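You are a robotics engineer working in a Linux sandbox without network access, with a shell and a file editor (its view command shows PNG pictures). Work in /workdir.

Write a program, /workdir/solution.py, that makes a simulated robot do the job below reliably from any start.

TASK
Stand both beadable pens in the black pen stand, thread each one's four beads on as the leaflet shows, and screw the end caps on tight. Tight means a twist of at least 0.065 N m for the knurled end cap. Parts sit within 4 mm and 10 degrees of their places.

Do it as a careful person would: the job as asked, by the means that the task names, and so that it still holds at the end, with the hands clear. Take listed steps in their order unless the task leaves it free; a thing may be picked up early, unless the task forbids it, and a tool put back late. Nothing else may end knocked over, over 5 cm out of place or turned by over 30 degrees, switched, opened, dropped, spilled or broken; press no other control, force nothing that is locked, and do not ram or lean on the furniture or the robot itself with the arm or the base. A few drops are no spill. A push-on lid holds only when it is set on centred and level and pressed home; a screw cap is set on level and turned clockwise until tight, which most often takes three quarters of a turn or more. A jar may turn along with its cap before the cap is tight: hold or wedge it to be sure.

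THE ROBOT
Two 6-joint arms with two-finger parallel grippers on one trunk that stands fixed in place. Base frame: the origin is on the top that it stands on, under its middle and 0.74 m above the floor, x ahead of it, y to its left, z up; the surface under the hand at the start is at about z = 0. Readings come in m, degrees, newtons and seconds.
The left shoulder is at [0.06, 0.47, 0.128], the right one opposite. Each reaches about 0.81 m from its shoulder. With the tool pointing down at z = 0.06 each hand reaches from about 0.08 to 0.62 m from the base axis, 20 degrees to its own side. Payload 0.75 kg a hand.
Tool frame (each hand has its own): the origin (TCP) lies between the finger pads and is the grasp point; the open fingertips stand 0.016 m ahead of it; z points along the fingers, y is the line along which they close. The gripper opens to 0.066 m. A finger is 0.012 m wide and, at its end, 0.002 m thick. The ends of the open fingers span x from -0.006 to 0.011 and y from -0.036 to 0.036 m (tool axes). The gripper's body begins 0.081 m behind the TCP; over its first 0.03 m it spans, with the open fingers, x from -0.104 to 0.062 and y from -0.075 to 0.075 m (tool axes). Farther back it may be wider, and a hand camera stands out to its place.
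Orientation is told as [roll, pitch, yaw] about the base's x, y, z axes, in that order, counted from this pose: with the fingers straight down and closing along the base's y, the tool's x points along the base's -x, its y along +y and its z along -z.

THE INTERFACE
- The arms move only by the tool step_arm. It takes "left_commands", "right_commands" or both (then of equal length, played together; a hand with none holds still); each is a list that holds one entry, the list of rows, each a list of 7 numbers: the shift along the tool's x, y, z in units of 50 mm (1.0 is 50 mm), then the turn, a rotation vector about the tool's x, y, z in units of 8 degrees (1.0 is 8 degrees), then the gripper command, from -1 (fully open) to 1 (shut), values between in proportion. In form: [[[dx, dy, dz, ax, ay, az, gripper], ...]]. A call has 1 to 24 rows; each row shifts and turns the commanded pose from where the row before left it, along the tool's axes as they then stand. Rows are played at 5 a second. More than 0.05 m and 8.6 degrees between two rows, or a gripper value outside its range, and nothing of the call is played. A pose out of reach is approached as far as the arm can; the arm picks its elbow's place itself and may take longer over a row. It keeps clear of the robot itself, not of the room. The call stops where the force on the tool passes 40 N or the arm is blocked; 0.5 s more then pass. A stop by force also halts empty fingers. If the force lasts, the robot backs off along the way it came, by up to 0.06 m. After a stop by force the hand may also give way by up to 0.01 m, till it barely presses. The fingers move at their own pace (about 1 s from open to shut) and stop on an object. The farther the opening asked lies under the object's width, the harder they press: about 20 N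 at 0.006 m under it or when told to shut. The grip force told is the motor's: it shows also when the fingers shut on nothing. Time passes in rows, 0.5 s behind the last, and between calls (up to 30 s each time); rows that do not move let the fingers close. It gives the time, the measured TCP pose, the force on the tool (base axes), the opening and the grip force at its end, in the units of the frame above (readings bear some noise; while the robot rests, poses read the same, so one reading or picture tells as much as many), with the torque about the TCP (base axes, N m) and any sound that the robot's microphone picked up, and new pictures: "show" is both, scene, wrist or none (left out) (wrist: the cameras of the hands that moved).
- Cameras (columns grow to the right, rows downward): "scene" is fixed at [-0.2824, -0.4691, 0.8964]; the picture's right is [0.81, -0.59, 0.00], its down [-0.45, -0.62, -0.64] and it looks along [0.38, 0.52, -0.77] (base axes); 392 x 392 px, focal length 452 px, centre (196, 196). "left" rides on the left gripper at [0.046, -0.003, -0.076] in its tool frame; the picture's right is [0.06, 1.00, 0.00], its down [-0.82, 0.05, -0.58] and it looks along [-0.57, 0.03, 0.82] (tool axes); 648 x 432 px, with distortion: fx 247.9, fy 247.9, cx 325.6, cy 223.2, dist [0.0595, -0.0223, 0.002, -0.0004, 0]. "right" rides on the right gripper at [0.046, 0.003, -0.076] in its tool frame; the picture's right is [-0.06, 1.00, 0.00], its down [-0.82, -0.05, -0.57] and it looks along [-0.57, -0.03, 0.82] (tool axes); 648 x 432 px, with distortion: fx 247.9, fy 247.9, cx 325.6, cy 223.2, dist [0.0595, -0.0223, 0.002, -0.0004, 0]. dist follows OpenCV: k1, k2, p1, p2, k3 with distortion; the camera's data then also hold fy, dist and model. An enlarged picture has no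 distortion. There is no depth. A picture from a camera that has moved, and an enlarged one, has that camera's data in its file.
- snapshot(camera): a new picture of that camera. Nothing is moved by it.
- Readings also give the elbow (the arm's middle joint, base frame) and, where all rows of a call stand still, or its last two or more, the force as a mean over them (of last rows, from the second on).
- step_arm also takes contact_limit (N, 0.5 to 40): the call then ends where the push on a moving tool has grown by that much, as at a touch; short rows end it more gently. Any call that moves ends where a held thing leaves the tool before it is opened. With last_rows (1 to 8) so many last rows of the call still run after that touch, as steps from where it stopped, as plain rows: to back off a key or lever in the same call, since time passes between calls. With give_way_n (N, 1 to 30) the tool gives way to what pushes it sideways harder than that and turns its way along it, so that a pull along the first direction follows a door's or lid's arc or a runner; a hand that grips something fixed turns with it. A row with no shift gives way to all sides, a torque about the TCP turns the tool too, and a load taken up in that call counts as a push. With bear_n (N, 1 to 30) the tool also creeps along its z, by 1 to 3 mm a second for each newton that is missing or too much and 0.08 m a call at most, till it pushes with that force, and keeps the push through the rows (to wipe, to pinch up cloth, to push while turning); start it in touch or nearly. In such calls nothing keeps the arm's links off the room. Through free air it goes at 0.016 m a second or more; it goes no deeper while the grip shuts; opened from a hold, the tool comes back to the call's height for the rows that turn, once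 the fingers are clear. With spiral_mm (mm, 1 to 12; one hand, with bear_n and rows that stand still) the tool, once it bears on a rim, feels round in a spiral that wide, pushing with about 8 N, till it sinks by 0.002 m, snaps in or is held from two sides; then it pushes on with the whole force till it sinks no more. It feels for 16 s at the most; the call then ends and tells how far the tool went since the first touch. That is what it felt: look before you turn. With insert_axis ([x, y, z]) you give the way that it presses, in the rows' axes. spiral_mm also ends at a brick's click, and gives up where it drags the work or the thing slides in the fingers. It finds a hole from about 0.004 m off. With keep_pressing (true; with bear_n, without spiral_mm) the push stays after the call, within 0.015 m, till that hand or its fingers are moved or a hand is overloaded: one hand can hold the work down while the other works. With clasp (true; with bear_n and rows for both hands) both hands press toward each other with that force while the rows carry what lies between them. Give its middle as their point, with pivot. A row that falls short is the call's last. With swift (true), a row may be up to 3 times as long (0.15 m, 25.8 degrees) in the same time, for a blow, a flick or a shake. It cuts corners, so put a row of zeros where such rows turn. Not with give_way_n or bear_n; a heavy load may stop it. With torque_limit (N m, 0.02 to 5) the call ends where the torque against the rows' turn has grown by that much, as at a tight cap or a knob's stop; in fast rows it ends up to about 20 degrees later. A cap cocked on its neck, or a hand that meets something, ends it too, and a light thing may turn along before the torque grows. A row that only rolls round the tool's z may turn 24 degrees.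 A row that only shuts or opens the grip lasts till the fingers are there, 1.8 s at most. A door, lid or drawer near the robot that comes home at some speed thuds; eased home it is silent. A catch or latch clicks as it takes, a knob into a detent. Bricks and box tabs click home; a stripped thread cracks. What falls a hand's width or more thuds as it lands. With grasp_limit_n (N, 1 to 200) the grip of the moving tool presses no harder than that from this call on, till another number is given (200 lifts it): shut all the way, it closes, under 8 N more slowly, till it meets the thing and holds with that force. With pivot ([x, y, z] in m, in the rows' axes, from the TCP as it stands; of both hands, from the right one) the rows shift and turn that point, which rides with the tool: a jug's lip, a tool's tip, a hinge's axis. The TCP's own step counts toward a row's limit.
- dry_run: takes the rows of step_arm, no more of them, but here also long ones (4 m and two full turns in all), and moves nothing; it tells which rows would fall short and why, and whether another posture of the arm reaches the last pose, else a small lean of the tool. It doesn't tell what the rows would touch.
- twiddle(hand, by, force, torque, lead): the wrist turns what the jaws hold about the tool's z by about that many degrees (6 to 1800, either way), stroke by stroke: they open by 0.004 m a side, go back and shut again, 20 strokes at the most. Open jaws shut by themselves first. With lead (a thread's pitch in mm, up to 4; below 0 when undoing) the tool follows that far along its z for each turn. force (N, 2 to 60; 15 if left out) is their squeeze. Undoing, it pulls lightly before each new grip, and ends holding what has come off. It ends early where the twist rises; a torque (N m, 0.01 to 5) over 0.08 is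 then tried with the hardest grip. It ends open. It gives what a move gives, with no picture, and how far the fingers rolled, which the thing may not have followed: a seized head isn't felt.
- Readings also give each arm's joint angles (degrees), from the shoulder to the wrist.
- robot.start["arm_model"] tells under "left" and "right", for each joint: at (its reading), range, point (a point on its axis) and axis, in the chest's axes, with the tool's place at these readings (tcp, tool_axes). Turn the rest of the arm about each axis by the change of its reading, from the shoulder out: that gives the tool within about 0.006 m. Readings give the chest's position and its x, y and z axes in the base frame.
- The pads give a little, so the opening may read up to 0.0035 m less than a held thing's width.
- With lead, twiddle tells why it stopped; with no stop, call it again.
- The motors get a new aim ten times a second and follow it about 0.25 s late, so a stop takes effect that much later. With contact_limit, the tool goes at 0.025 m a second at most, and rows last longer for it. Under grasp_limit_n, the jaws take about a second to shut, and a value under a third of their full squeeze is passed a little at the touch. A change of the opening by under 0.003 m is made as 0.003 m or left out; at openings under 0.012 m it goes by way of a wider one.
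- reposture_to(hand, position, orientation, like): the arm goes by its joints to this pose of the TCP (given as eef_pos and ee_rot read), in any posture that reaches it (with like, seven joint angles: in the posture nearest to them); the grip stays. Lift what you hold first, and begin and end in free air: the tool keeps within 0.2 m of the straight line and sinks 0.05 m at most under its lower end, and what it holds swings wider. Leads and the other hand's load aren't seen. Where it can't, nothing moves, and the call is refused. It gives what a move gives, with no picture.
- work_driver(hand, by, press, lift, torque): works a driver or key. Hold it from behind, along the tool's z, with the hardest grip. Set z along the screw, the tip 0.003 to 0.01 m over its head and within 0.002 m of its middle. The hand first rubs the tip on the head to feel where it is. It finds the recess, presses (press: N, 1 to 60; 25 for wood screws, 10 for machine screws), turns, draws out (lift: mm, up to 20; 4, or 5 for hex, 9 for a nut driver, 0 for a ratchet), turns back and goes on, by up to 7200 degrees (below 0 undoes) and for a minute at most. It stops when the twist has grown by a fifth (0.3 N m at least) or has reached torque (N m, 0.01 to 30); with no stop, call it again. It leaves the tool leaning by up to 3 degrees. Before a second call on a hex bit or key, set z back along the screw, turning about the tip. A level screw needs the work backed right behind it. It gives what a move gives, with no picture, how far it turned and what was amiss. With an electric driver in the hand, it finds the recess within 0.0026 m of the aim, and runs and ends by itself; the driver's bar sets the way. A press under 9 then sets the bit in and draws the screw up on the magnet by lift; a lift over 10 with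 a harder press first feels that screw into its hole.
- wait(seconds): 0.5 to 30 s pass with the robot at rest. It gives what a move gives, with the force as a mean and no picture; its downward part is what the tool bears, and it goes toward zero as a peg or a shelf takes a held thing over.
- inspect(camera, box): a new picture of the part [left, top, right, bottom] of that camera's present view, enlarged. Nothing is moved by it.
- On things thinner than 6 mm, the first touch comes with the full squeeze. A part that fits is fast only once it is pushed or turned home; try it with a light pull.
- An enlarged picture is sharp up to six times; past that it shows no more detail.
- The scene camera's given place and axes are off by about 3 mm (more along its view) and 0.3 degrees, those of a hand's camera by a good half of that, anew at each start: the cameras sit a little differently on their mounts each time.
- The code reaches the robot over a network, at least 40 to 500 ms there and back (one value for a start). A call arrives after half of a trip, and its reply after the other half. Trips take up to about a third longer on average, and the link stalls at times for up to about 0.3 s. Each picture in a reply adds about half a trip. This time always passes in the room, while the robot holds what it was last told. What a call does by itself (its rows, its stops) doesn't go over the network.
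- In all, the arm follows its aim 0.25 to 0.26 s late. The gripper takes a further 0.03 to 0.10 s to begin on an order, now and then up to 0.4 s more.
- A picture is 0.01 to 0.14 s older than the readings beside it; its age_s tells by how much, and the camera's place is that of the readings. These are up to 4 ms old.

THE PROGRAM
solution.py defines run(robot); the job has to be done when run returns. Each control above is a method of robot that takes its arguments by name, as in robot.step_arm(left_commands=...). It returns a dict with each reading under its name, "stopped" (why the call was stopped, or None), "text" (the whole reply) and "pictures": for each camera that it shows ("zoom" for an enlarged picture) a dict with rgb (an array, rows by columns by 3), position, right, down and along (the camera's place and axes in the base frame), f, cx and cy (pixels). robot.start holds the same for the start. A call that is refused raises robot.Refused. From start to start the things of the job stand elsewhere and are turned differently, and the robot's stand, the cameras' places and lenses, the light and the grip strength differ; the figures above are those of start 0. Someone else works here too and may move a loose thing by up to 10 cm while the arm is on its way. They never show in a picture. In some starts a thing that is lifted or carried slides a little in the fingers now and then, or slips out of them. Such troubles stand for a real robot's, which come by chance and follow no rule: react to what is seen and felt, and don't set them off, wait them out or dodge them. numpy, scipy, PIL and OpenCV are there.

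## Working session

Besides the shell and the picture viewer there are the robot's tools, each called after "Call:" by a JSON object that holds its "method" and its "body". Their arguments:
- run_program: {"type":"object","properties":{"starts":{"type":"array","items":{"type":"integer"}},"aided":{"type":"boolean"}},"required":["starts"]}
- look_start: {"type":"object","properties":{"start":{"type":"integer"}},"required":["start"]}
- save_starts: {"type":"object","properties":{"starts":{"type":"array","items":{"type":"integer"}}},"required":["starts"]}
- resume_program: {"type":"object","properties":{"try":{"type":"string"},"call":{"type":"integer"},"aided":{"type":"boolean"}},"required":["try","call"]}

Start 0 reads:
clock: 0.0
left_eef_pos: [0.3944, 0.4688, 0.2022]
left_ee_rot: [0.1, 1.1, 0.0]
left_force: [0.2, -1.4, 0.6]
left_moment: [-0.02, -0.02, -0.02]
left_grip_width: 0.066
left_gripper_force: 0.0
left_joint angles: [0.3, -3.7, 0.0, 99.4, -0.1, 85.5, 0.2]
left_elbow: [0.1, 0.4701, 0.4311]
right_eef_pos: [0.2791, -0.404, 0.3435]
right_ee_rot: [-0.2, 0.9, 0.0]
right_force: [0.1, -0.3, -1.0]
right_moment: [0.01, 0.02, 0.04]
right_grip_width: 0.066
right_gripper_force: 0.0
right_joint angles: [16.7, -19.9, 0.0, 87.8, 0.1, 113.1, 16.7]
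right_elbow: [0.0161, -0.4829, 0.4299]
chest position: [-0.0, 0.0, 0.1279]
chest axes: [[1.0, 0.0004, 0.0], [-0.0004, 1.0, 0.0], [0.0, 0.0, 1.0]]
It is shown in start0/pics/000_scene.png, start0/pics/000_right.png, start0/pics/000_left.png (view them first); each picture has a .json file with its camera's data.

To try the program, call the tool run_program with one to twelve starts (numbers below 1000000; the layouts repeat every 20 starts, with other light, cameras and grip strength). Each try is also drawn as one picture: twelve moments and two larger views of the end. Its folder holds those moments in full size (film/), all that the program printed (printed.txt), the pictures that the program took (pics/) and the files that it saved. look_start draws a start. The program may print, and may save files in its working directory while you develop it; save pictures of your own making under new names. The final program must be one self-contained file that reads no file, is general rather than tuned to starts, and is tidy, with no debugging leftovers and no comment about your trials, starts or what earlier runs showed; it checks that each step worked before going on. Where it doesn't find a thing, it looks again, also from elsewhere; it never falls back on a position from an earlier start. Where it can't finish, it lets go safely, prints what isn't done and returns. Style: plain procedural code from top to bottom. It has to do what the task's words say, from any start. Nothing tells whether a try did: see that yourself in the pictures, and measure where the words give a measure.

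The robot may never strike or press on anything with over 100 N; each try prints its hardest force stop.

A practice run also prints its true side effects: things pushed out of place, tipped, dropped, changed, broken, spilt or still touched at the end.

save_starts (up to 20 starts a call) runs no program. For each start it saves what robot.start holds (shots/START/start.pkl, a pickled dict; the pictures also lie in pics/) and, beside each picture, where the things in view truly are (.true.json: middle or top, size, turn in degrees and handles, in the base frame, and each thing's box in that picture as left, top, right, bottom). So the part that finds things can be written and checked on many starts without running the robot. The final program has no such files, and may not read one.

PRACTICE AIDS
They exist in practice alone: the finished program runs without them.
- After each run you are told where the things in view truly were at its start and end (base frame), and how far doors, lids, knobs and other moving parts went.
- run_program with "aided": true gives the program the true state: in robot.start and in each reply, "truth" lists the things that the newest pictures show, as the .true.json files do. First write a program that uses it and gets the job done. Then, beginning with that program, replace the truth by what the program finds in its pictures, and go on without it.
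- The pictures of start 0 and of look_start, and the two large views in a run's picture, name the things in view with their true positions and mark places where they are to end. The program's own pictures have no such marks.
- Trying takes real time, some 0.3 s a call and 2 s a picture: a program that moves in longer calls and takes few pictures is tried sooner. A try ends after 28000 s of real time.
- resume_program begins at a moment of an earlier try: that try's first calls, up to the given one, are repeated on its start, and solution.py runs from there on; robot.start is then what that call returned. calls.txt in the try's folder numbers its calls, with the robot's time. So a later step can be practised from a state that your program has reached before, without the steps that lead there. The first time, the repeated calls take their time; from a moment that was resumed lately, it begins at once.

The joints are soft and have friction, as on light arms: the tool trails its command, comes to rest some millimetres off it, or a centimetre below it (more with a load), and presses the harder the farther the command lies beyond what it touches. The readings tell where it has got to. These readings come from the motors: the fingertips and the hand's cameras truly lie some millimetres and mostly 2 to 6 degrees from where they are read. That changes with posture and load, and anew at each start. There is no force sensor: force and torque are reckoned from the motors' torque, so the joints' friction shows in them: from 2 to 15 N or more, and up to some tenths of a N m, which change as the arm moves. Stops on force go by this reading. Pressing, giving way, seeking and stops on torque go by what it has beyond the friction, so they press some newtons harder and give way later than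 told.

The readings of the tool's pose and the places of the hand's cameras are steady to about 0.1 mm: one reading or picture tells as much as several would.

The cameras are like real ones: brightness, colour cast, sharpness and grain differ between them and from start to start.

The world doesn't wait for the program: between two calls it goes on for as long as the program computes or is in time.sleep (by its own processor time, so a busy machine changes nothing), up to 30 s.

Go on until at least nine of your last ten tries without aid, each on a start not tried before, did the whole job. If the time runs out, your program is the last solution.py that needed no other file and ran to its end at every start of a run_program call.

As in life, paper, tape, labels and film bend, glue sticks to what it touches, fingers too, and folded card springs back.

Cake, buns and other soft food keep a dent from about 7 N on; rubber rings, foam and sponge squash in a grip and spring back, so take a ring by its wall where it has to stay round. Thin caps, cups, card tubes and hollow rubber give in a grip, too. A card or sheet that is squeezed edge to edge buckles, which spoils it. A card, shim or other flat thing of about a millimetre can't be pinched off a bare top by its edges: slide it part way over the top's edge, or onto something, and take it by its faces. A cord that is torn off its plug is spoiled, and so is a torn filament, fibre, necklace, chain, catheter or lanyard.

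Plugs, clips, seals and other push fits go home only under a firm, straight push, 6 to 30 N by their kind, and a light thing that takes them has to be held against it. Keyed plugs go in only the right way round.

```bash
cd /workdir && ls -laR . | head -50 && cat start0/pics/*.json && nproc && free -g && python3 -V
```

```text
.:
total 16
drwxr-xr-x  4 agent agent 4096 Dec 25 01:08 .
drwxr-xr-x 22 root  root  4096 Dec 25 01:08 ..
drwxr-xr-x  2 agent agent 4096 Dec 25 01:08 pics
drwxr-xr-x  3 agent agent 4096 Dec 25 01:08 start0

./pics:
total 8
drwxr-xr-x 2 agent agent 4096 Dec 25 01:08 .
drwxr-xr-x 4 agent agent 4096 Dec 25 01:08 ..

./start0:
total 12
drwxr-xr-x 3 agent agent 4096 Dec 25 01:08 .
drwxr-xr-x 4 agent agent 4096 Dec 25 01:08 ..
drwxr-xr-x 2 agent agent 4096 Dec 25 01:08 pics

./start0/pics:
total 848
drwxr-xr-x 2 agent agent   4096 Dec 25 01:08 .
drwxr-xr-x 3 agent agent   4096 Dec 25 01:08 ..
-rw-r--r-- 1 agent agent    273 Jan  1  1970 000_left.json
-rw-r--r-- 1 agent agent 328770 Jan  1  1970 000_left.png
-rw-r--r-- 1 agent agent    279 Jan  1  1970 000_right.json
-rw-r--r-- 1 agent agent 272781 Jan  1  1970 000_right.png
-rw-r--r-- 1 agent agent    199 Jan  1  1970 000_scene.json
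-rw-r--r-- 1 agent agent 239847 Jan  1  1970 000_scene.png
{"position": [0.35, 0.4649, 0.2784], "right": [-0.0586, 0.9982, 0.0041], "down": [0.8271, 0.0462, 0.5602], "along": [0.559, 0.0362, -0.8284], "f": 247.9, "cx": 325.6, "cy": 223.2, "fy": 247.9, "dist": [0.0595, -0.0223, 0.002, -0.0004, 0], "model": "radial", "age_s": 0.043}{"position": [0.2336, -0.4005, 0.4198], "right": [0.0602, 0.9982, -0.0036], "down": [0.8252, -0.0478, 0.5628], "along": [0.5616, -0.0369, -0.8266], "f": 247.9, "cx": 325.6, "cy": 223.2, "fy": 247.9, "dist": [0.0595, -0.0223, 0.002, -0.0004, 0], "model": "radial", "age_s": 0.051}{"position": [-0.2824, -0.4691, 0.8964], "right": [0.8103, -0.586, 0.0], "down": [-0.4494, -0.6213, -0.6419], "along": [0.3762, 0.5201, -0.7668], "f": 452.3, "cx": 196.0, "cy": 196.0, "age_s": 0.046}2
               total        used        free      shared  buff/cache   available
Mem:               3           0           3           0           0           3
Swap:              0           0           0
Python 3.13.15
```

View /workdir/start0/pics/000_scene.png

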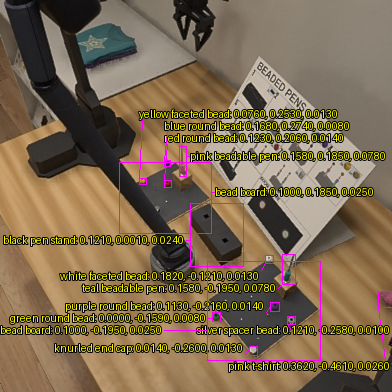

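View /workdir/start0/pics/000_right.png

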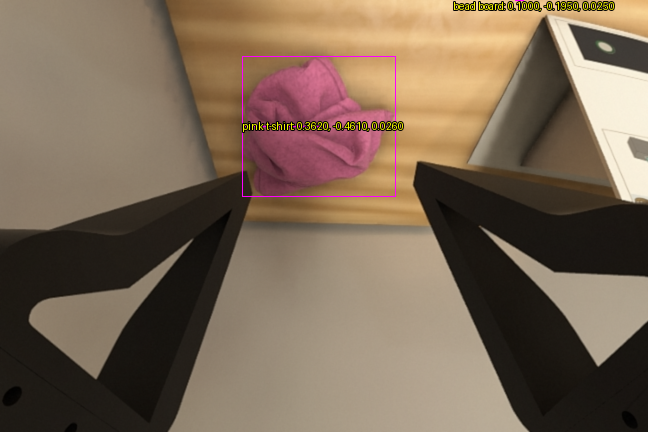

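View /workdir/start0/pics/000_left.png

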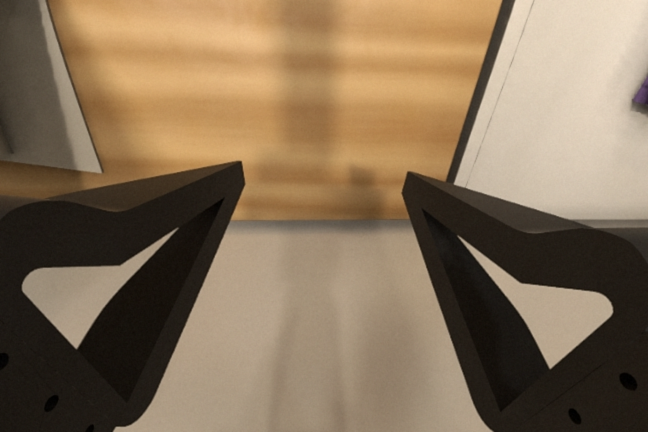

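Call:
{"method": "save_starts", "body": {"starts": [0,1,2,3,4,5,6,7,8,9,10,11,12,13,14,15,16,17,18,19]}}

```text
shots/0: start.pkl, pics/000_scene.true.json, pics/000_right.true.json, pics/000_left.true.json
shots/1: start.pkl, pics/000_scene.true.json, pics/000_right.true.json, pics/000_left.true.json
shots/2: start.pkl, pics/000_scene.true.json, pics/000_right.true.json, pics/000_left.true.json
shots/3: start.pkl, pics/000_scene.true.json, pics/000_right.true.json, pics/000_left.true.json
shots/4: start.pkl, pics/000_scene.true.json, pics/000_right.true.json, pics/000_left.true.json
shots/5: start.pkl, pics/000_scene.true.json, pics/000_right.true.json, pics/000_left.true.json
shots/6: start.pkl, pics/000_scene.true.json, pics/000_right.true.json, pics/000_left.true.json
shots/7: start.pkl, pics/000_scene.true.json, pics/000_right.true.json, pics/000_left.true.json
shots/8: start.pkl, pics/000_scene.true.json, pics/000_right.true.json, pics/000_left.true.json
shots/9: start.pkl, pics/000_scene.true.json, pics/000_right.true.json, pics/000_left.true.json
shots/10: start.pkl, pics/000_scene.true.json, pics/000_right.true.json, pics/000_left.true.json
shots/11: start.pkl, pics/000_scene.true.json, pics/000_right.true.json, pics/000_left.true.json
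shots/12: start.pkl, pics/000_scene.true.json, pics/000_right.true.json, pics/000_left.true.json
shots/13: start.pkl, pics/000_scene.true.json, pics/000_right.true.json, pics/000_left.true.json
shots/14: start.pkl, pics/000_scene.true.json, pics/000_right.true.json, pics/000_left.true.json
shots/15: start.pkl, pics/000_scene.true.json, pics/000_right.true.json, pics/000_left.true.json
shots/16: start.pkl, pics/000_scene.true.json, pics/000_right.true.json, pics/000_left.true.json
shots/17: start.pkl, pics/000_scene.true.json, pics/000_right.true.json, pics/000_left.true.json
shots/18: start.pkl, pics/000_scene.true.json, pics/000_right.true.json, pics/000_left.true.json
shots/19: start.pkl, pics/000_scene.true.json, pics/000_right.true.json, pics/000_left.true.json
```

```bash
cd /workdir && ls -R shots/0 && cat shots/0/pics/000_scene.true.json && python3 -c "
import pickle
s=pickle.load(open('shots/0/start.pkl','rb'))
for k,v in s.items():
    if k!='pictures': print(k,':',v)
for k,v in s['pictures'].items():
    print(k,{a:(b if a!='rgb' else b.shape) for a,b in v.items()})
"; pip list 2>/dev/null
```

```text
shots/0:
pics
start.pkl

shots/0/pics:
000_left.json
000_left.png
000_left.true.json
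000_right.json
000_right.png
000_right.true.json
000_scene.json
000_scene.png
000_scene.true.json
{"time_s": 0.0, "things": [{"name": "black pen stand", "centre": [0.121, 0.001, 0.024], "size": [0.14, 0.056, 0.048], "yaw": -95.0, "tilt": 0, "foot_top_z": [0.0, 0.048], "box": [190, 203, 243, 266]}, {"name": "pink beadable pen", "centre": [0.158, 0.185, 0.078], "size": [0.019, 0.019, 0.136], "yaw": -90.0, "tilt": 0, "foot_top_z": [0.01, 0.146], "box": [179, 146, 186, 176]}, {"name": "purple round bead", "centre": [0.113, -0.216, 0.014], "size": [0.018, 0.018, 0.016], "yaw": -174.0, "tilt": 0, "foot_top_z": [0.006, 0.022], "box": [270, 302, 279, 311]}, {"name": "white faceted bead", "centre": [0.182, -0.121, 0.013], "size": [0.018, 0.018, 0.014], "yaw": -64.0, "tilt": 0, "foot_top_z": [0.006, 0.02], "box": [265, 255, 273, 263]}, {"name": "red round bead", "centre": [0.123, 0.206, 0.014], "size": [0.018, 0.018, 0.016], "yaw": 73.0, "tilt": 0, "foot_top_z": [0.006, 0.022], "box": [164, 180, 171, 187]}, {"name": "teal beadable pen", "centre": [0.158, -0.195, 0.078], "size": [0.019, 0.019, 0.136], "yaw": -90.0, "tilt": 0, "foot_top_z": [0.01, 0.146], "box": [282, 254, 295, 284]}, {"name": "blue round bead", "centre": [0.168, 0.274, 0.008], "size": [0.018, 0.018, 0.016], "yaw": -170.0, "tilt": 0, "foot_top_z": [0.0, 0.016], "box": [164, 160, 170, 166]}, {"name": "yellow faceted bead", "centre": [0.076, 0.253, 0.013], "size": [0.018, 0.018, 0.014], "yaw": 33.0, "tilt": 0, "foot_top_z": [0.006, 0.02], "box": [139, 178, 146, 184]}, {"name": "silver spacer bead", "centre": [0.121, -0.258, 0.01], "size": [0.015, 0.015, 0.008], "yaw": -110.0, "tilt": 0, "foot_top_z": [0.006, 0.014], "box": [287, 316, 295, 324]}, {"name": "green round bead", "centre": [0.0, -0.159, 0.008], "size": [0.018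, 0.018, 0.016], "yaw": -26.0, "tilt": 0, "foot_top_z": [0.0, 0.016], "box": [212, 312, 220, 321]}, {"name": "knurled end cap", "centre": [0.014, -0.26, 0.013], "size": [0.014, 0.014, 0.014], "yaw": 138.0, "tilt": 0, "foot_top_z": [0.006, 0.02], "box": [249, 346, 257, 355]}, {"name": "pink t-shirt", "centre": [0.362, -0.461, 0.026], "corners": [[0.251, -0.426, 0.005], [0.3, -0.54, 0.031], [0.462, -0.552, 0.007], [0.396, -0.351, 0.008]], "top_z": 0.073, "own_corners": [[0.38, -0.468, 0.001], [0.346, -0.41, 0.001], [0.324, -0.374, 0.005], [0.429, -0.534, 0.001]], "lies_open": 0.24, "neck": [0.362, -0.346, 0.001], "box": [378, 291, 392, 307]}, {"name": "bead board", "centre": [0.1, -0.195, 0.025], "size": [0.16, 0.18, 0.05], "yaw": -90.0, "tilt": 0, "foot_top_z": [0.0, 0.05], "box": [207, 261, 320, 360]}, {"name": "bead board", "centre": [0.1, 0.185, 0.025], "size": [0.16, 0.18, 0.05], "yaw": -90.0, "tilt": 0, "foot_top_z": [0.0, 0.05], "box": [119, 162, 211, 233]}]}stopped : None
text : clock: 0.0
left_eef_pos: [0.3944, 0.4688, 0.2022]
left_ee_rot: [0.1, 1.1, 0.0]
left_force: [0.2, -1.4, 0.6]
left_moment: [-0.02, -0.02, -0.02]
left_grip_width: 0.066
left_gripper_force: 0.0
left_joint angles: [0.3, -3.7, 0.0, 99.4, -0.1, 85.5, 0.2]
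left_elbow: [0.1, 0.4701, 0.4311]
right_eef_pos: [0.2791, -0.404, 0.3435]
right_ee_rot: [-0.2, 0.9, 0.0]
right_force: [0.1, -0.3, -1.0]
right_moment: [0.01, 0.02, 0.04]
right_grip_width: 0.066
right_gripper_force: 0.0
right_joint angles: [16.7, -19.9, 0.0, 87.8, 0.1, 113.1, 16.7]
right_elbow: [0.0161, -0.4829, 0.4299]
chest position: [-0.0, 0.0, 0.1279]
chest axes: [[1.0, 0.0004, 0.0], [-0.0004, 1.0, 0.0], [0.0, 0.0, 1.0]]
clock : 0.0
left_eef_pos : [0.3944, 0.4688, 0.2022]
left_ee_rot : [0.1, 1.1, 0.0]
left_force : [0.2, -1.4, 0.6]
left_moment : [-0.02, -0.02, -0.02]
left_grip_width : 0.066
left_gripper_force : 0.0
left_joint angles : [0.3, -3.7, 0.0, 99.4, -0.1, 85.5, 0.2]
left_elbow : [0.1, 0.4701, 0.4311]
right_eef_pos : [0.2791, -0.404, 0.3435]
right_ee_rot : [-0.2, 0.9, 0.0]
right_force : [0.1, -0.3, -1.0]
right_moment : [0.01, 0.02, 0.04]
right_grip_width : 0.066
right_gripper_force : 0.0
right_joint angles : [16.7, -19.9, 0.0, 87.8, 0.1, 113.1, 16.7]
right_elbow : [0.0161, -0.4829, 0.4299]
chest position : [-0.0, 0.0, 0.1279]
chest axes : [[1.0, 0.0004, 0.0], [-0.0004, 1.0, 0.0], [0.0, 0.0, 1.0]]
arm_model : {'left': {'at': [0.27, -3.73, 0.0, 99.37, -0.1, 85.5, 0.17], 'range': [[-175.0, 175.0], [-104.0, 70.0], [0.0, 0.0], [2.0, 178.0], [-175.0, 175.0], [-105.0, 126.0], [-175.0, 175.0]], 'point': [[0.06, 0.47, -0.048], [0.06, 0.47, 0.0], [0.06, 0.47, 0.0], [0.0999, 0.4698, 0.3033], [0.2989, 0.4689, 0.2836], [0.3985, 0.4684, 0.2738], [0.3964, 0.4686, 0.169]], 'axis': [[0.0, 0.0, -1.0], [0.0047, 1.0, 0.0], [0.0, 0.0, 0.0], [0.0047, 1.0, 0.0], [-0.9951, 0.0047, 0.0984], [0.0049, 1.0, 0.0017], [0.02, -0.0018, 0.9998]], 'slides': [False, False, False, False, False, False, False], 'tcp': [0.3945, 0.4688, 0.0741], 'tool_axes': [[-0.9998, 0.001, 0.0192], [0.001, 1.0, 0.0018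], [-0.0192, 0.0018, -0.9998]]}, 'right': {'at': [16.68, -19.85, 0.0, 87.77, 0.07, 113.06, 16.66], 'range': [[-175.0, 175.0], [-104.0, 70.0], [0.0, 0.0], [2.0, 178.0], [-175.0, 175.0], [-105.0, 126.0], [-175.0, 175.0]], 'point': [[0.06, -0.47, -0.048], [0.06, -0.47, 0.0], [0.06, -0.47, 0.0], [0.0161, -0.4832, 0.3024], [0.1936, -0.43, 0.3776], [0.2824, -0.4034, 0.4152], [0.2806, -0.4038, 0.3105]], 'axis': [[0.0, 0.0, 1.0], [-0.2871, 0.9579, 0.0], [0.0, 0.0, 0.0], [-0.2871, 0.9579, 0.0], [0.8876, 0.266, 0.3759], [-0.2875, 0.9578, 0.0011], [-0.0166, -0.0038, -0.9999]], 'slides': [False, False, False, False, False, False, False], 'tcp': [0.2791, -0.4041, 0.2155], 'tool_axes': [[-0.9999, 0.0, 0.0158], [-0.0001, 1.0, -0.0038], [-0.0158, -0.0038, -0.9999]]}}
scene {'position': array([-0.2824, -0.4691,  0.8964]), 'right': array([ 0.8103, -0.586 ,  0.    ]), 'down': array([-0.4494, -0.6213, -0.6419]), 'along': array([ 0.3762,  0.5201, -0.7668]), 'f': 452.3, 'cx': 196.0, 'cy': 196.0, 'age_s': 0.046, 'rgb': (392, 392, 3)}
right {'position': array([ 0.2336, -0.4005,  0.4198]), 'right': array([ 0.0602,  0.9982, -0.0036]), 'down': array([ 0.8252, -0.0478,  0.5628]), 'along': array([ 0.5616, -0.0369, -0.8266]), 'f': 247.9, 'cx': 325.6, 'cy': 223.2, 'fy': 247.9, 'dist': array([ 0.0595, -0.0223,  0.002 , -0.0004,  0.    ]), 'model': 'radial', 'age_s': 0.051, 'rgb': (432, 648, 3)}
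left {'position': array([0.35  , 0.4649, 0.2784]), 'right': array([-0.0586,  0.9982,  0.0041]), 'down': array([0.8271, 0.0462, 0.5602]), 'along': array([ 0.559 ,  0.0362, -0.8284]), 'f': 247.9, 'cx': 325.6, 'cy': 223.2, 'fy': 247.9, 'dist': array([ 0.0595, -0.0223,  0.002 , -0.0004,  0.    ]), 'model': 'radial', 'age_s': 0.043, 'rgb': (432, 648, 3)}
```

```bash
cd /workdir && mkdir -p tmp && python3 -c "
from PIL import Image
for j in range(2):
    M=Image.new('RGB',(392*4,392*3))
    for i in range(12):
        k=j*12+i
        if k>=20: break
        M.paste(Image.open(f'shots/{k}/pics/000_scene.png'),((i%4)*392,(i//4)*392))
    M.save(f'tmp/m{j}.png')
"
```

```text
(no output)
```

View /workdir/tmp/m0.png

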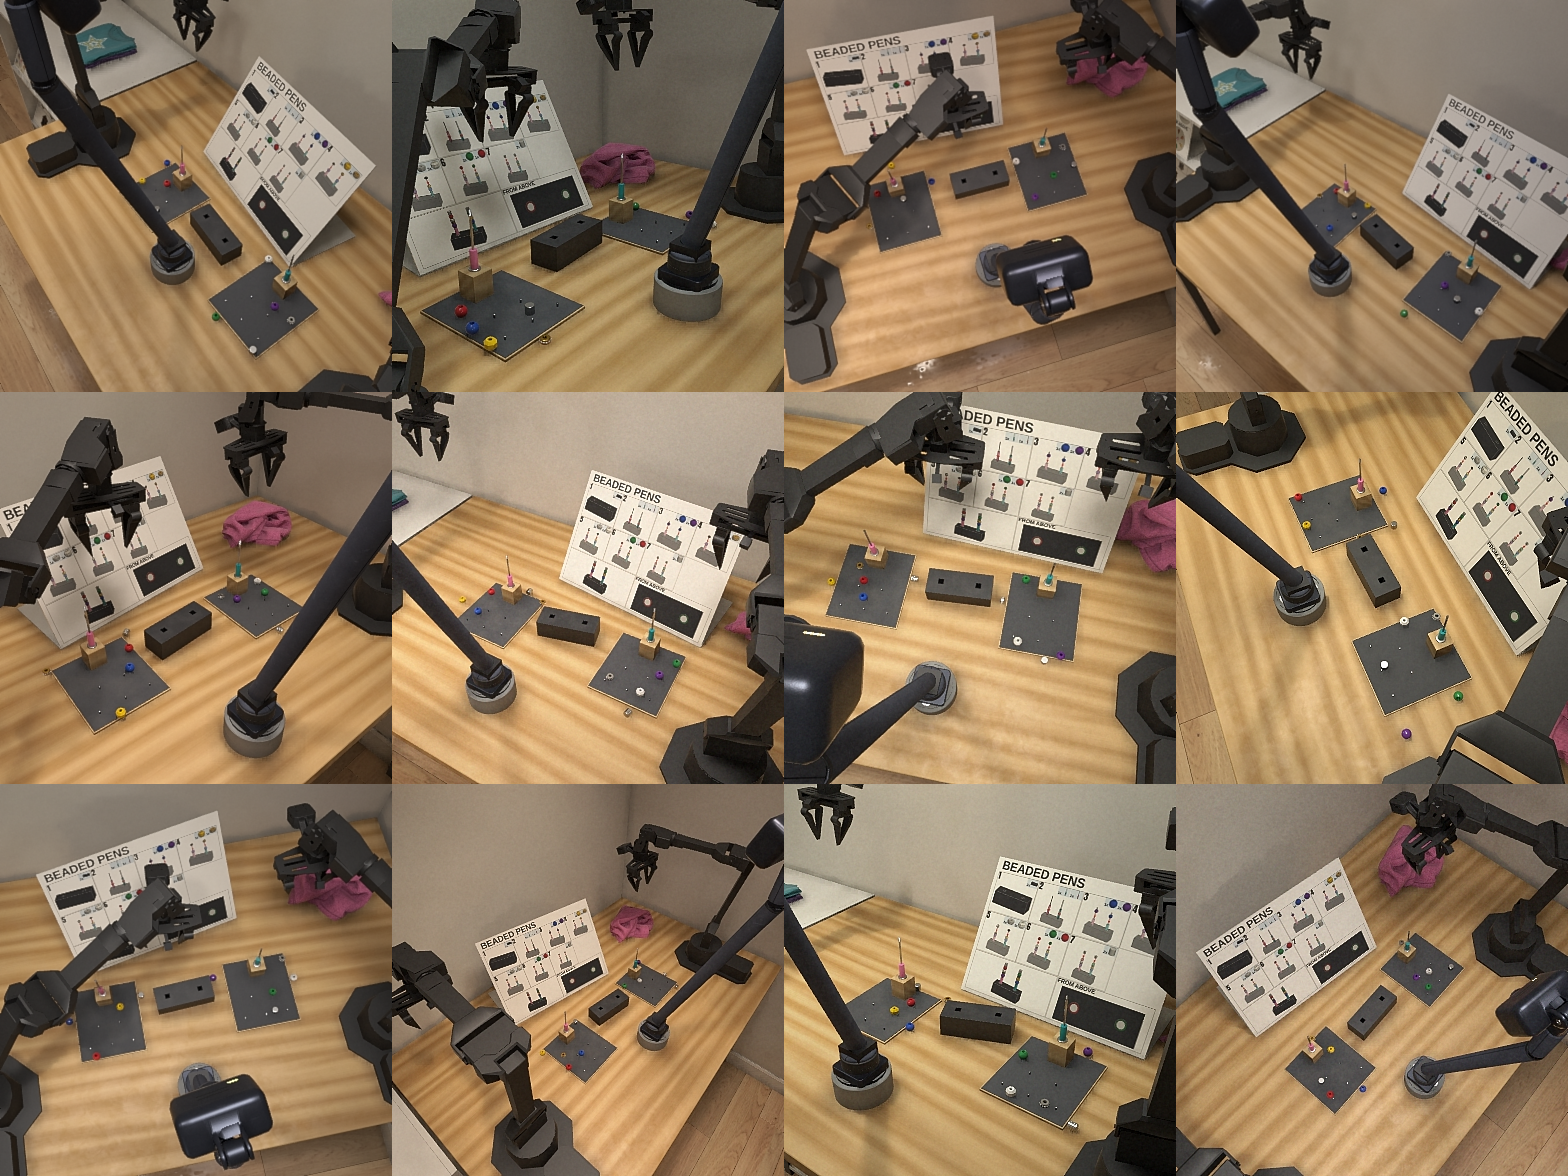

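View /workdir/tmp/m1.png

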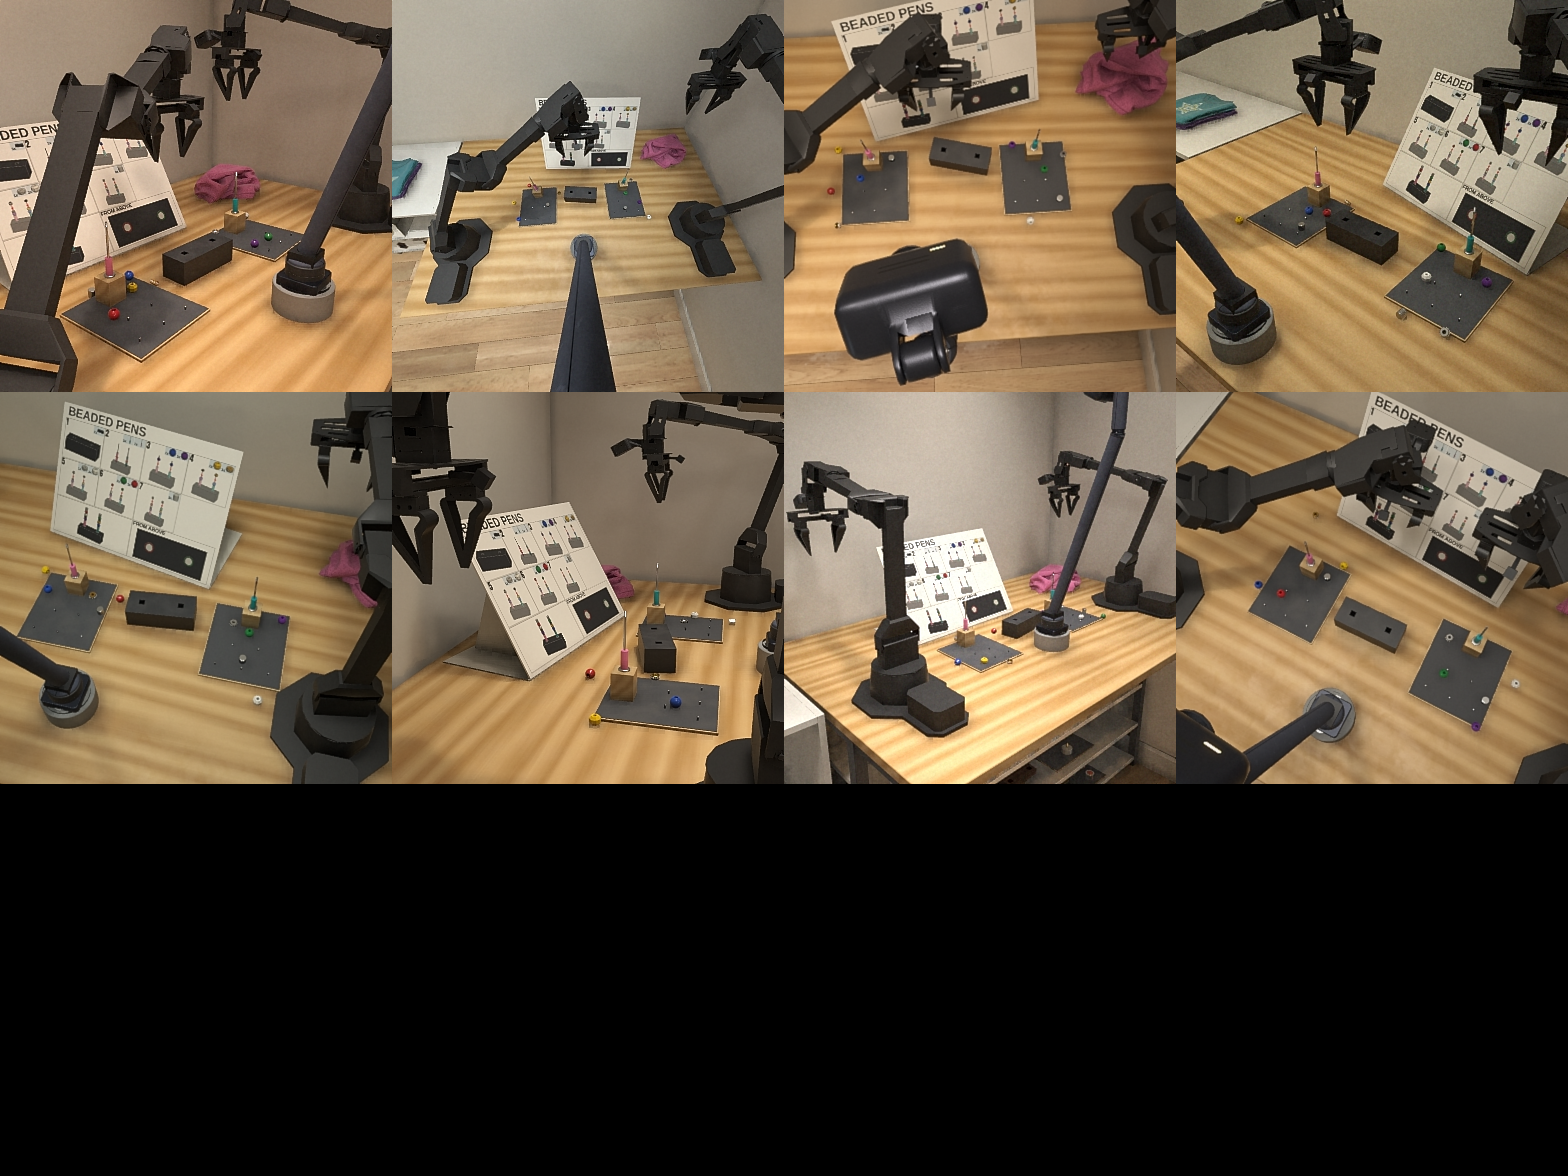

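```bash
cd /workdir && python3 -c "
import json,pickle
for s in range(20):
    st=pickle.load(open(f'shots/{s}/start.pkl','rb'))
    print('---',s,st['left_eef_pos'],st['right_eef_pos'],st['pictures']['scene']['position'],st['pictures']['scene']['f'],st['chest position'])
    seen={}
    for c in ['scene','left','right']:
        for t in json.load(open(f'shots/{s}/pics/000_{c}.true.json'))['things']:
            seen[(t['name'],tuple(t['centre']))]=t
    for k,t in sorted(seen.items()):
        if 'bead' in t['name'] or 'cap' in t['name'] or 'pen' in t['name']:
          if s<4: print('  ',t['name'],t['centre'],t.get('size'),t.get('yaw'),t.get('tilt'))
          elif 'board' in t['name'] or 'stand' in t['name'] or 'pen' in t['name']: print('  ',t['name'],t['centre'],t.get('yaw'),end=';')
        else: print('  *',t['name'],t['centre'],end=';')
    print()
"
```

```text
--- 0 [0.3944, 0.4688, 0.2022] [0.2791, -0.404, 0.3435] [-0.2824 -0.4691  0.8964] 452.3 [-0.0, 0.0, 0.1279]
   bead board [0.1, -0.195, 0.025] [0.16, 0.18, 0.05] -90.0 0
   bead board [0.1, 0.185, 0.025] [0.16, 0.18, 0.05] -90.0 0
   black pen stand [0.121, 0.001, 0.024] [0.14, 0.056, 0.048] -95.0 0
   blue round bead [0.168, 0.274, 0.008] [0.018, 0.018, 0.016] -170.0 0
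   green round bead [0.0, -0.159, 0.008] [0.018, 0.018, 0.016] -26.0 0
   knurled end cap [0.014, -0.26, 0.013] [0.014, 0.014, 0.014] 138.0 0
   pink beadable pen [0.158, 0.185, 0.078] [0.019, 0.019, 0.136] -90.0 0
  * pink t-shirt [0.362, -0.461, 0.026];   purple round bead [0.113, -0.216, 0.014] [0.018, 0.018, 0.016] -174.0 0
   red round bead [0.123, 0.206, 0.014] [0.018, 0.018, 0.016] 73.0 0
   silver spacer bead [0.121, -0.258, 0.01] [0.015, 0.015, 0.008] -110.0 0
   teal beadable pen [0.158, -0.195, 0.078] [0.019, 0.019, 0.136] -90.0 0
   white faceted bead [0.182, -0.121, 0.013] [0.018, 0.018, 0.014] -64.0 0
   yellow faceted bead [0.076, 0.253, 0.013] [0.018, 0.018, 0.014] 33.0 0

--- 1 [0.3476, 0.057, 0.2275] [0.314, -0.2774, 0.3124] [-0.3135  0.6284  0.4237] 526.5 [-0.0001, 0.0002, 0.1281]
   bead board [0.2, -0.195, 0.025] [0.16, 0.18, 0.05] -90.0 0
   bead board [0.2, 0.185, 0.025] [0.16, 0.18, 0.05] -90.0 0
   beaded pens leaflet [0.461, -0.016, 0.133] [0.42, 0.193, 0.265] -94.0 0
   black pen stand [0.248, -0.017, 0.024] [0.14, 0.056, 0.048] 94.0 0
   blue round bead [0.185, 0.254, 0.014] [0.018, 0.018, 0.016] -121.0 0
   gold spacer bead [0.101, 0.202, 0.004] [0.015, 0.015, 0.008] -1.0 0
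   green round bead [0.264, -0.257, 0.014] [0.018, 0.018, 0.016] 162.0 0
   knurled end cap [0.159, 0.171, 0.013] [0.014, 0.014, 0.014] 10.0 0
   pink beadable pen [0.258, 0.185, 0.078] [0.019, 0.019, 0.136] -90.0 0
  * pink t-shirt [0.462, -0.461, 0.026];   purple round bead [0.156, -0.298, 0.008] [0.018, 0.018, 0.016] 25.0 132
   red round bead [0.23, 0.237, 0.014] [0.018, 0.018, 0.016] -86.0 0
   silver spacer bead [0.299, -0.123, 0.004] [0.015, 0.015, 0.008] 13.0 0
   teal beadable pen [0.258, -0.195, 0.078] [0.019, 0.019, 0.136] -90.0 0
   yellow faceted bead [0.141, 0.261, 0.013] [0.018, 0.018, 0.014] 75.0 0

--- 2 [0.2862, 0.0279, 0.2269] [0.3063, -0.2853, 0.2912] [-0.1894  0.0961  1.3035] 538.5 [-0.0, -0.0001, 0.128]
   bead board [0.2, -0.195, 0.025] [0.16, 0.18, 0.05] -90.0 0
   bead board [0.2, 0.185, 0.025] [0.16, 0.18, 0.05] -90.0 0
   beaded pens leaflet [0.466, 0.079, 0.133] [0.42, 0.193, 0.265] -94.0 0
   black pen stand [0.218, -0.021, 0.024] [0.14, 0.056, 0.048] -91.0 0
   blue round bead [0.253, 0.096, 0.008] [0.018, 0.018, 0.016] -111.0 0
   gold spacer bead [0.183, 0.273, 0.004] [0.015, 0.015, 0.008] 146.0 0
   green round bead [0.182, -0.205, 0.014] [0.018, 0.018, 0.016] -115.0 0
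   knurled end cap [0.195, -0.264, 0.013] [0.014, 0.014, 0.014] 22.0 0
   knurled end cap [0.226, 0.175, 0.013] [0.014, 0.014, 0.014] 100.0 0
   pink beadable pen [0.258, 0.185, 0.078] [0.019, 0.019, 0.136] -90.0 0
   purple round bead [0.14, -0.143, 0.014] [0.018, 0.018, 0.016] -90.0 0
   red round bead [0.257, 0.235, 0.014] [0.018, 0.018, 0.016] -162.0 0
   silver spacer bead [0.25, -0.253, 0.01] [0.015, 0.015, 0.008] 79.0 0
   teal beadable pen [0.258, -0.195, 0.078] [0.019, 0.019, 0.136] -90.0 0
   white faceted bead [0.244, -0.125, 0.013] [0.018, 0.018, 0.014] -125.0 0
   yellow faceted bead [0.323, 0.184, 0.007] [0.018, 0.018, 0.014] 114.0 180

--- 3 [0.3938, 0.4719, 0.2017] [0.3557, -0.4444, 0.3178] [-0.3651 -0.4381  0.875 ] 425.7 [0.0002, -0.0, 0.128]
   bead board [0.15, -0.245, 0.025] [0.16, 0.18, 0.05] -90.0 0
   beaded pens leaflet [0.397, -0.183, 0.133] [0.42, 0.193, 0.265] -98.0 0
   black pen stand [0.157, -0.042, 0.024] [0.14, 0.056, 0.048] -101.0 0
   blue round bead [0.104, 0.102, 0.014] [0.018, 0.018, 0.016] 31.0 0
  * folded purple t-shirt [0.353, 0.829, 0.01];  * folded teal t-shirt [0.346, 0.828, 0.031];   green round bead [0.035, -0.191, 0.008] [0.018, 0.018, 0.016] -115.0 90
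   knurled end cap [0.137, -0.263, 0.013] [0.014, 0.014, 0.014] 96.0 0
   knurled end cap [0.176, 0.081, 0.013] [0.014, 0.014, 0.014] 149.0 0
   pink beadable pen [0.208, 0.135, 0.078] [0.019, 0.019, 0.136] -90.0 0
  * pink t-shirt [0.413, -0.511, 0.026];   purple round bead [0.15, -0.222, 0.014] [0.018, 0.018, 0.016] 45.0 0
   silver spacer bead [0.234, -0.178, 0.01] [0.015, 0.015, 0.008] -80.0 0
   teal beadable pen [0.208, -0.245, 0.078] [0.019, 0.019, 0.136] -90.0 0
   white faceted bead [0.142, -0.317, 0.013] [0.018, 0.018, 0.014] 165.0 0
   yellow faceted bead [0.227, 0.078, 0.013] [0.018, 0.018, 0.014] 121.0 0

--- 4 [0.349, 0.0496, 0.2261] [0.3325, -0.3062, 0.2522] [-0.3027  0.3564  0.6412] 436.0 [-0.0001, 0.0, 0.128]
   bead board [0.25, -0.245, 0.025] -90.0;   bead board [0.25, 0.135, 0.025] -90.0;   beaded pens leaflet [0.505, -0.024, 0.133] -83.0;   black pen stand [0.265, -0.04, 0.024] -84.0;   pink beadable pen [0.308, 0.135, 0.078] -90.0;   teal beadable pen [0.308, -0.245, 0.078] -90.0;
--- 5 [0.396, 0.471, 0.2766] [0.2971, -0.3875, 0.2815] [-0.3986 -0.4475  0.7926] 448.6 [-0.0001, 0.0001, 0.128]
   bead board [0.2, -0.245, 0.025] -90.0;   beaded pens leaflet [0.454, -0.147, 0.133] -97.0;   black pen stand [0.227, -0.051, 0.024] -76.0;   pink beadable pen [0.258, 0.135, 0.078] -90.0;  * pink t-shirt [0.462, -0.511, 0.026];   teal beadable pen [0.258, -0.245, 0.078] -90.0;
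--- 6 [0.349, 0.0474, 0.2263] [0.3081, -0.2839, 0.326] [-0.1348 -0.1246  0.9216] 450.5 [0.0002, -0.0001, 0.1282]
   bead board [0.2, -0.195, 0.025] -90.0;   bead board [0.2, 0.185, 0.025] -90.0;   beaded pens leaflet [0.432, -0.111, 0.133] -93.0;   black pen stand [0.221, -0.011, 0.024] -87.0;   pink beadable pen [0.258, 0.185, 0.078] -90.0;  * pink t-shirt [0.462, -0.461, 0.026];   teal beadable pen [0.258, -0.195, 0.078] -90.0;
--- 7 [0.3945, 0.469, 0.2021] [0.2893, -0.3028, 0.331] [-0.0513 -0.478   0.8997] 495.4 [-0.0002, -0.0001, 0.128]
   bead board [0.15, -0.195, 0.025] -90.0;   bead board [0.15, 0.185, 0.025] -90.0;   beaded pens leaflet [0.429, -0.057, 0.133] -89.0;   black pen stand [0.157, 0.002, 0.024] -88.0;   pink beadable pen [0.208, 0.185, 0.078] -90.0;  * pink t-shirt [0.412, -0.461, 0.026];   teal beadable pen [0.208, -0.195, 0.078] -90.0;
--- 8 [0.287, 0.0169, 0.2263] [0.3409, -0.2947, 0.266] [-0.164   0.0392  1.2844] 537.9 [0.0001, -0.0001, 0.128]
   bead board [0.2, -0.195, 0.025] -90.0;   bead board [0.2, 0.185, 0.025] -90.0;   beaded pens leaflet [0.46, 0.044, 0.133] -79.0;   black pen stand [0.222, -0.006, 0.024] -87.0;   pink beadable pen [0.258, 0.185, 0.078] -90.0;   teal beadable pen [0.258, -0.195, 0.078] -90.0;
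--- 9 [0.395, 0.4684, 0.2455] [0.351, -0.4068, 0.2525] [-0.224   0.5919  0.8874] 321.9 [0.0, -0.0, 0.128]
   bead board [0.15, -0.195, 0.025] -90.0;   bead board [0.15, 0.185, 0.025] -90.0;   black pen stand [0.177, 0.004, 0.024] -99.0;   pink beadable pen [0.208, 0.185, 0.078] -90.0;  * pink t-shirt [0.412, -0.461, 0.026];   teal beadable pen [0.208, -0.195, 0.078] -90.0;
--- 10 [0.396, 0.4689, 0.2633] [0.3052, -0.3949, 0.2701] [-0.4548 -0.5505  0.653 ] 538.5 [0.0001, -0.0, 0.1278]
   bead board [0.2, -0.245, 0.025] -90.0;   beaded pens leaflet [0.443, -0.163, 0.133] -90.0;   black pen stand [0.246, -0.069, 0.024] 112.0;  * folded teal t-shirt [0.397, 0.828, 0.031];   pink beadable pen [0.258, 0.135, 0.078] -90.0;  * pink t-shirt [0.462, -0.511, 0.026];   teal beadable pen [0.258, -0.245, 0.078] -90.0;
--- 11 [0.3946, 0.4686, 0.202] [0.275, -0.3158, 0.3563] [-0.1432  0.3552  1.3603] 538.5 [-0.0, -0.0001, 0.1281]
   bead board [0.2, -0.245, 0.025] -90.0;   black pen stand [0.214, -0.047, 0.024] -88.0;  * folded purple t-shirt [0.404, 0.829, 0.01];  * folded teal t-shirt [0.397, 0.828, 0.031];   pink beadable pen [0.258, 0.135, 0.078] -90.0;   teal beadable pen [0.258, -0.245, 0.078] -90.0;
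--- 12 [0.2877, 0.0094, 0.2265] [0.3154, -0.2746, 0.3101] [-0.2496  0.6164  0.4049] 443.3 [0.0003, -0.0002, 0.1281]
   bead board [0.2, -0.195, 0.025] -90.0;   bead board [0.2, 0.185, 0.025] -90.0;   beaded pens leaflet [0.476, 0.054, 0.133] -95.0;   black pen stand [0.215, -0.001, 0.024] -94.0;   pink beadable pen [0.258, 0.185, 0.078] -90.0;  * pink t-shirt [0.462, -0.461, 0.026];   teal beadable pen [0.258, -0.195, 0.078] -90.0;
--- 13 [0.2873, 0.0074, 0.2268] [0.3793, -0.4276, 0.3003] [-0.0969 -0.0052  0.6483] 159.1 [0.0, 0.0, 0.1281]
   bead board [0.2, -0.195, 0.025] -90.0;   bead board [0.2, 0.185, 0.025] -90.0;   beaded pens leaflet [0.479, -0.057, 0.133] -94.0;   black pen stand [0.228, -0.003, 0.024] -98.0;   pink beadable pen [0.258, 0.185, 0.078] -90.0;  * pink t-shirt [0.462, -0.461, 0.026];   teal beadable pen [0.258, -0.195, 0.078] -90.0;
--- 14 [0.2876, 0.0144, 0.2275] [0.3775, -0.3709, 0.2309] [-0.1438 -0.037   1.02  ] 448.8 [0.0, 0.0001, 0.1279]
   bead board [0.2, 0.185, 0.025] -90.0;   beaded pens leaflet [0.455, -0.001, 0.133] -78.0;   black pen stand [0.256, -0.022, 0.024] -105.0;   pink beadable pen [0.258, 0.185, 0.078] -90.0;  * pink t-shirt [0.462, -0.461, 0.026];   teal beadable pen [0.258, -0.195, 0.078] -90.0;
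--- 15 [0.2834, 0.0546, 0.2654] [0.3156, -0.2745, 0.2972] [-0.267  -0.4738  0.5748] 464.2 [0.0001, -0.0001, 0.1282]
   bead board [0.3, -0.195, 0.025] -90.0;   bead board [0.3, 0.185, 0.025] -90.0;   beaded pens leaflet [0.56, -0.104, 0.133] -103.0;   black pen stand [0.3, 0.01, 0.024] -88.0;   pink beadable pen [0.358, 0.185, 0.078] -90.0;   teal beadable pen [0.358, -0.195, 0.078] -90.0;
--- 16 [0.3964, 0.4708, 0.2965] [0.3782, -0.4216, 0.3036] [-0.3725 -0.3221  0.8788] 511.2 [-0.0001, -0.0001, 0.1281]
   bead board [0.2, -0.295, 0.025] -90.0;   black pen stand [0.228, -0.112, 0.024] -84.0;  * folded teal t-shirt [0.396, 0.778, 0.031];   pink beadable pen [0.258, 0.085, 0.078] -90.0;  * pink t-shirt [0.462, -0.561, 0.026];   teal beadable pen [0.258, -0.295, 0.078] -90.0;
--- 17 [0.3958, 0.472, 0.2724] [0.2795, -0.3582, 0.279] [0.1152 0.9587 0.3786] 538.5 [-0.0001, 0.0, 0.1277]
   bead board [0.2, -0.195, 0.025] -90.0;   bead board [0.2, 0.185, 0.025] -90.0;   beaded pens leaflet [0.475, -0.067, 0.133] -102.0;   black pen stand [0.232, 0.002, 0.024] -76.0;   pink beadable pen [0.258, 0.185, 0.078] -90.0;  * pink t-shirt [0.462, -0.461, 0.026];   teal beadable pen [0.258, -0.195, 0.078] -90.0;
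--- 18 [0.3966, 0.4689, 0.2889] [0.3141, -0.4395, 0.2961] [-0.7843  1.0059  0.5756] 483.0 [0.0002, 0.0, 0.128]
   bead board [0.1, -0.195, 0.025] -90.0;   beaded pens leaflet [0.349, 0.098, 0.133] -89.0;   black pen stand [0.128, -0.018, 0.024] -81.0;   pink beadable pen [0.158, 0.185, 0.078] -90.0;  * pink t-shirt [0.362, -0.461, 0.026];   teal beadable pen [0.158, -0.195, 0.078] -90.0;
--- 19 [0.3495, 0.0492, 0.2265] [0.3061, -0.1759, 0.2847] [-0.0651 -0.119   0.9845] 480.8 [-0.0002, 0.0002, 0.1281]
   bead board [0.2, -0.195, 0.025] -90.0;   bead board [0.2, 0.185, 0.025] -90.0;   beaded pens leaflet [0.48, -0.013, 0.133] -96.0;   black pen stand [0.198, 0.012, 0.024] -89.0;   pink beadable pen [0.258, 0.185, 0.078] -90.0;   teal beadable pen [0.258, -0.195, 0.078] -90.0;
```

```bash
cd /workdir && python3 -c "
import json,pickle
for s in range(20):
    seen={}
    for c in ['scene','left','right']:
        for t in json.load(open(f'shots/{s}/pics/000_{c}.true.json'))['things']:
            seen[(t['name'],tuple(t['centre']))]=t
    pen=[t for t in seen.values() if t['name']=='teal beadable pen'][0]['centre']
    ox,oy=pen[0]-0.058,pen[1]+0.195
    print('---',s,'off',round(ox,2),round(oy,2),end=': ')
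    for k,t in sorted(seen.items()):
        if t['name'].endswith('bead') or 'cap' in t['name']:
           c=t['centre']; print(t['name'].split()[0][:3],'(%d,%d,%d)'%(round((c[0]-ox)*1000),round((c[1]-oy)*1000),round(c[2]*1000)),'T%d'%t['tilt'] if t['tilt'] else '',end=' ')
    print()
"; python3 -c "import cv2,scipy,numpy;print(cv2.__version__,scipy.__version__,numpy.__version__)"; python3 -c "import mujoco" ; python3 -c "import matplotlib"; python3 -c "import torch"; python3 -c "import sklearn"; which gcc g++
```

```text
--- 0 off 0.1 0.0: blu (68,274,8)  gre (-100,-159,8)  knu (-86,-260,13)  pur (13,-216,14)  red (23,206,14)  sil (21,-258,10)  whi (82,-121,13)  yel (-24,253,13)  
--- 1 off 0.2 0.0: blu (-15,254,14)  gol (-99,202,4)  gre (64,-257,14)  knu (-41,171,13)  pur (-44,-298,8) T132 red (30,237,14)  sil (99,-123,4)  yel (-59,261,13)  
--- 2 off 0.2 0.0: blu (53,96,8)  gol (-17,273,4)  gre (-18,-205,14)  knu (-5,-264,13)  knu (26,175,13)  pur (-60,-143,14)  red (57,235,14)  sil (50,-253,10)  whi (44,-125,13)  yel (123,184,7) T180 
--- 3 off 0.15 -0.05: blu (-46,152,14)  gre (-115,-141,8) T90 knu (-13,-213,13)  knu (26,131,13)  pur (0,-172,14)  sil (84,-128,10)  whi (-8,-267,13)  yel (77,128,13)  
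--- 4 off 0.25 -0.05: blu (-6,143,14)  gol (94,271,4)  gre (5,-236,14)  knu (-106,-171,7) T90 knu (92,93,7) T88 pur (26,-166,14)  red (42,116,14)  sil (61,-148,10)  whi (49,-255,13)  yel (-87,210,13)  
--- 5 off 0.2 -0.05: blu (-28,228,14)  gol (80,107,10)  gre (52,-263,14)  knu (-109,-220,7) T90 knu (101,163,7) T90 pur (4,-242,14)  red (46,244,14)  sil (-48,-149,10)  whi (-55,-223,13)  yel (-9,296,7) T180 
--- 6 off 0.2 0.0: blu (-35,192,14)  gol (37,222,10)  gre (72,-149,14)  knu (-99,-214,7)  knu (31,94,7) T90 pur (-84,-245,14)  red (3,202,14)  whi (-70,-153,13)  yel (-11,274,7)  
--- 7 off 0.15 0.0: blu (117,197,8) T180 gre (48,-295,8) T48 knu (-52,-190,13)  knu (100,99,7)  pur (-67,-319,8) T71 red (-68,250,14)  sil (84,-137,10)  whi (20,-123,13)  yel (-77,170,13)  
--- 8 off 0.2 0.0: blu (16,279,8) T109 gol (77,263,10)  gre (-10,-222,14)  knu (-56,-217,13)  knu (48,97,7)  pur (57,-87,8) T90 red (-83,225,14)  sil (73,-268,10)  whi (19,-284,7)  yel (27,152,13)  
--- 9 off 0.15 0.0: red (-20,260,14)  
--- 10 off 0.2 -0.05: blu (-27,95,8)  gre (21,-137,14)  knu (-78,-287,7) T90 knu (89,172,13)  pur (103,-229,8)  red (34,144,14)  sil (-62,-227,10)  whi (-73,-168,13)  yel (-7,153,13) T3 
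--- 11 off 0.2 -0.05: blu (-99,170,8)  gol (89,158,10)  gre (-50,-158,14)  knu (-60,-247,13)  knu (-7,225,13)  pur (-6,-159,14)  red (-48,236,14)  sil (97,-222,4)  whi (-22,-197,13)  yel (31,148,13)  
--- 12 off 0.2 0.0: blu (83,119,14)  gol (38,100,7) T41 gre (-32,-192,14)  knu (98,192,7)  pur (-26,-143,14)  red (11,221,14)  sil (82,-152,10)  whi (85,-288,8) T51 yel (48,145,13)  
--- 13 off 0.2 0.0: gol (57,95,4)  knu (-3,143,13)  red (106,234,8) T109 sil (99,-248,4)  yel (23,294,7) T180 
--- 14 off 0.2 0.0: blu (21,218,14)  gol (-89,271,7) T37 gre (15,-219,14)  knu (-60,-247,13)  knu (67,144,13)  pur (83,-148,14)  red (-5,289,8) T90 sil (52,-270,10)  whi (-108,-174,8) T51 yel (100,274,7)  
--- 15 off 0.3 0.0: blu (9,168,14)  gol (95,131,7) T50 gre (79,-127,14)  knu (-106,-165,7) T90 knu (-42,139,13)  pur (43,-243,14)  red (27,131,14)  sil (-96,-241,7) T38 whi (-11,-151,13)  yel (-105,266,7)  
--- 16 off 0.2 -0.1: blu (36,246,14)  gol (44,147,10)  gre (22,-197,14)  knu (-42,-194,13)  knu (7,116,13)  pur (69,-258,14)  red (50,87,8) T132 sil (41,-161,10)  whi (-119,-236,7) T180 yel (90,277,8) T90 
--- 17 off 0.2 0.0: blu (-25,203,14)  gol (19,106,10)  gre (53,-145,14)  knu (-108,-251,7) T90 pur (50,-244,14)  red (130,118,8) T90 sil (-1,-223,10)  whi (-23,-260,13)  yel (83,274,7)  
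--- 18 off 0.1 0.0: blu (-16,277,8) T71 red (69,63,8) T109 yel (-63,227,13)  
--- 19 off 0.2 0.0: blu (-26,274,8)  gol (184,250,4)  gre (-22,-165,14)  knu (-34,-260,13)  knu (56,147,13)  pur (-89,-263,14)  red (-23,217,14)  sil (53,-145,10)  whi (26,-303,7) T180 yel (99,129,8) T51 
4.12.0 1.16.1 2.3.5Traceback (most recent call last):
  File "<string>", line 1, in <module>
    import matplotlib
ModuleNotFoundError: No module named 'matplotlib'
Traceback (most recent call last):
  File "<string>", line 1, in <module>
    import torch
ModuleNotFoundError: No module named 'torch'
Traceback (most recent call last):
  File "<string>", line 1, in <module>
    import sklearn
ModuleNotFoundError: No module named 'sklearn'
which: no gcc in (/usr/local/sbin:/usr/local/bin:/usr/sbin:/usr/bin:/sbin:/bin)
which: no g++ in (/usr/local/sbin:/usr/local/bin:/usr/sbin:/usr/bin:/sbin:/bin)
```

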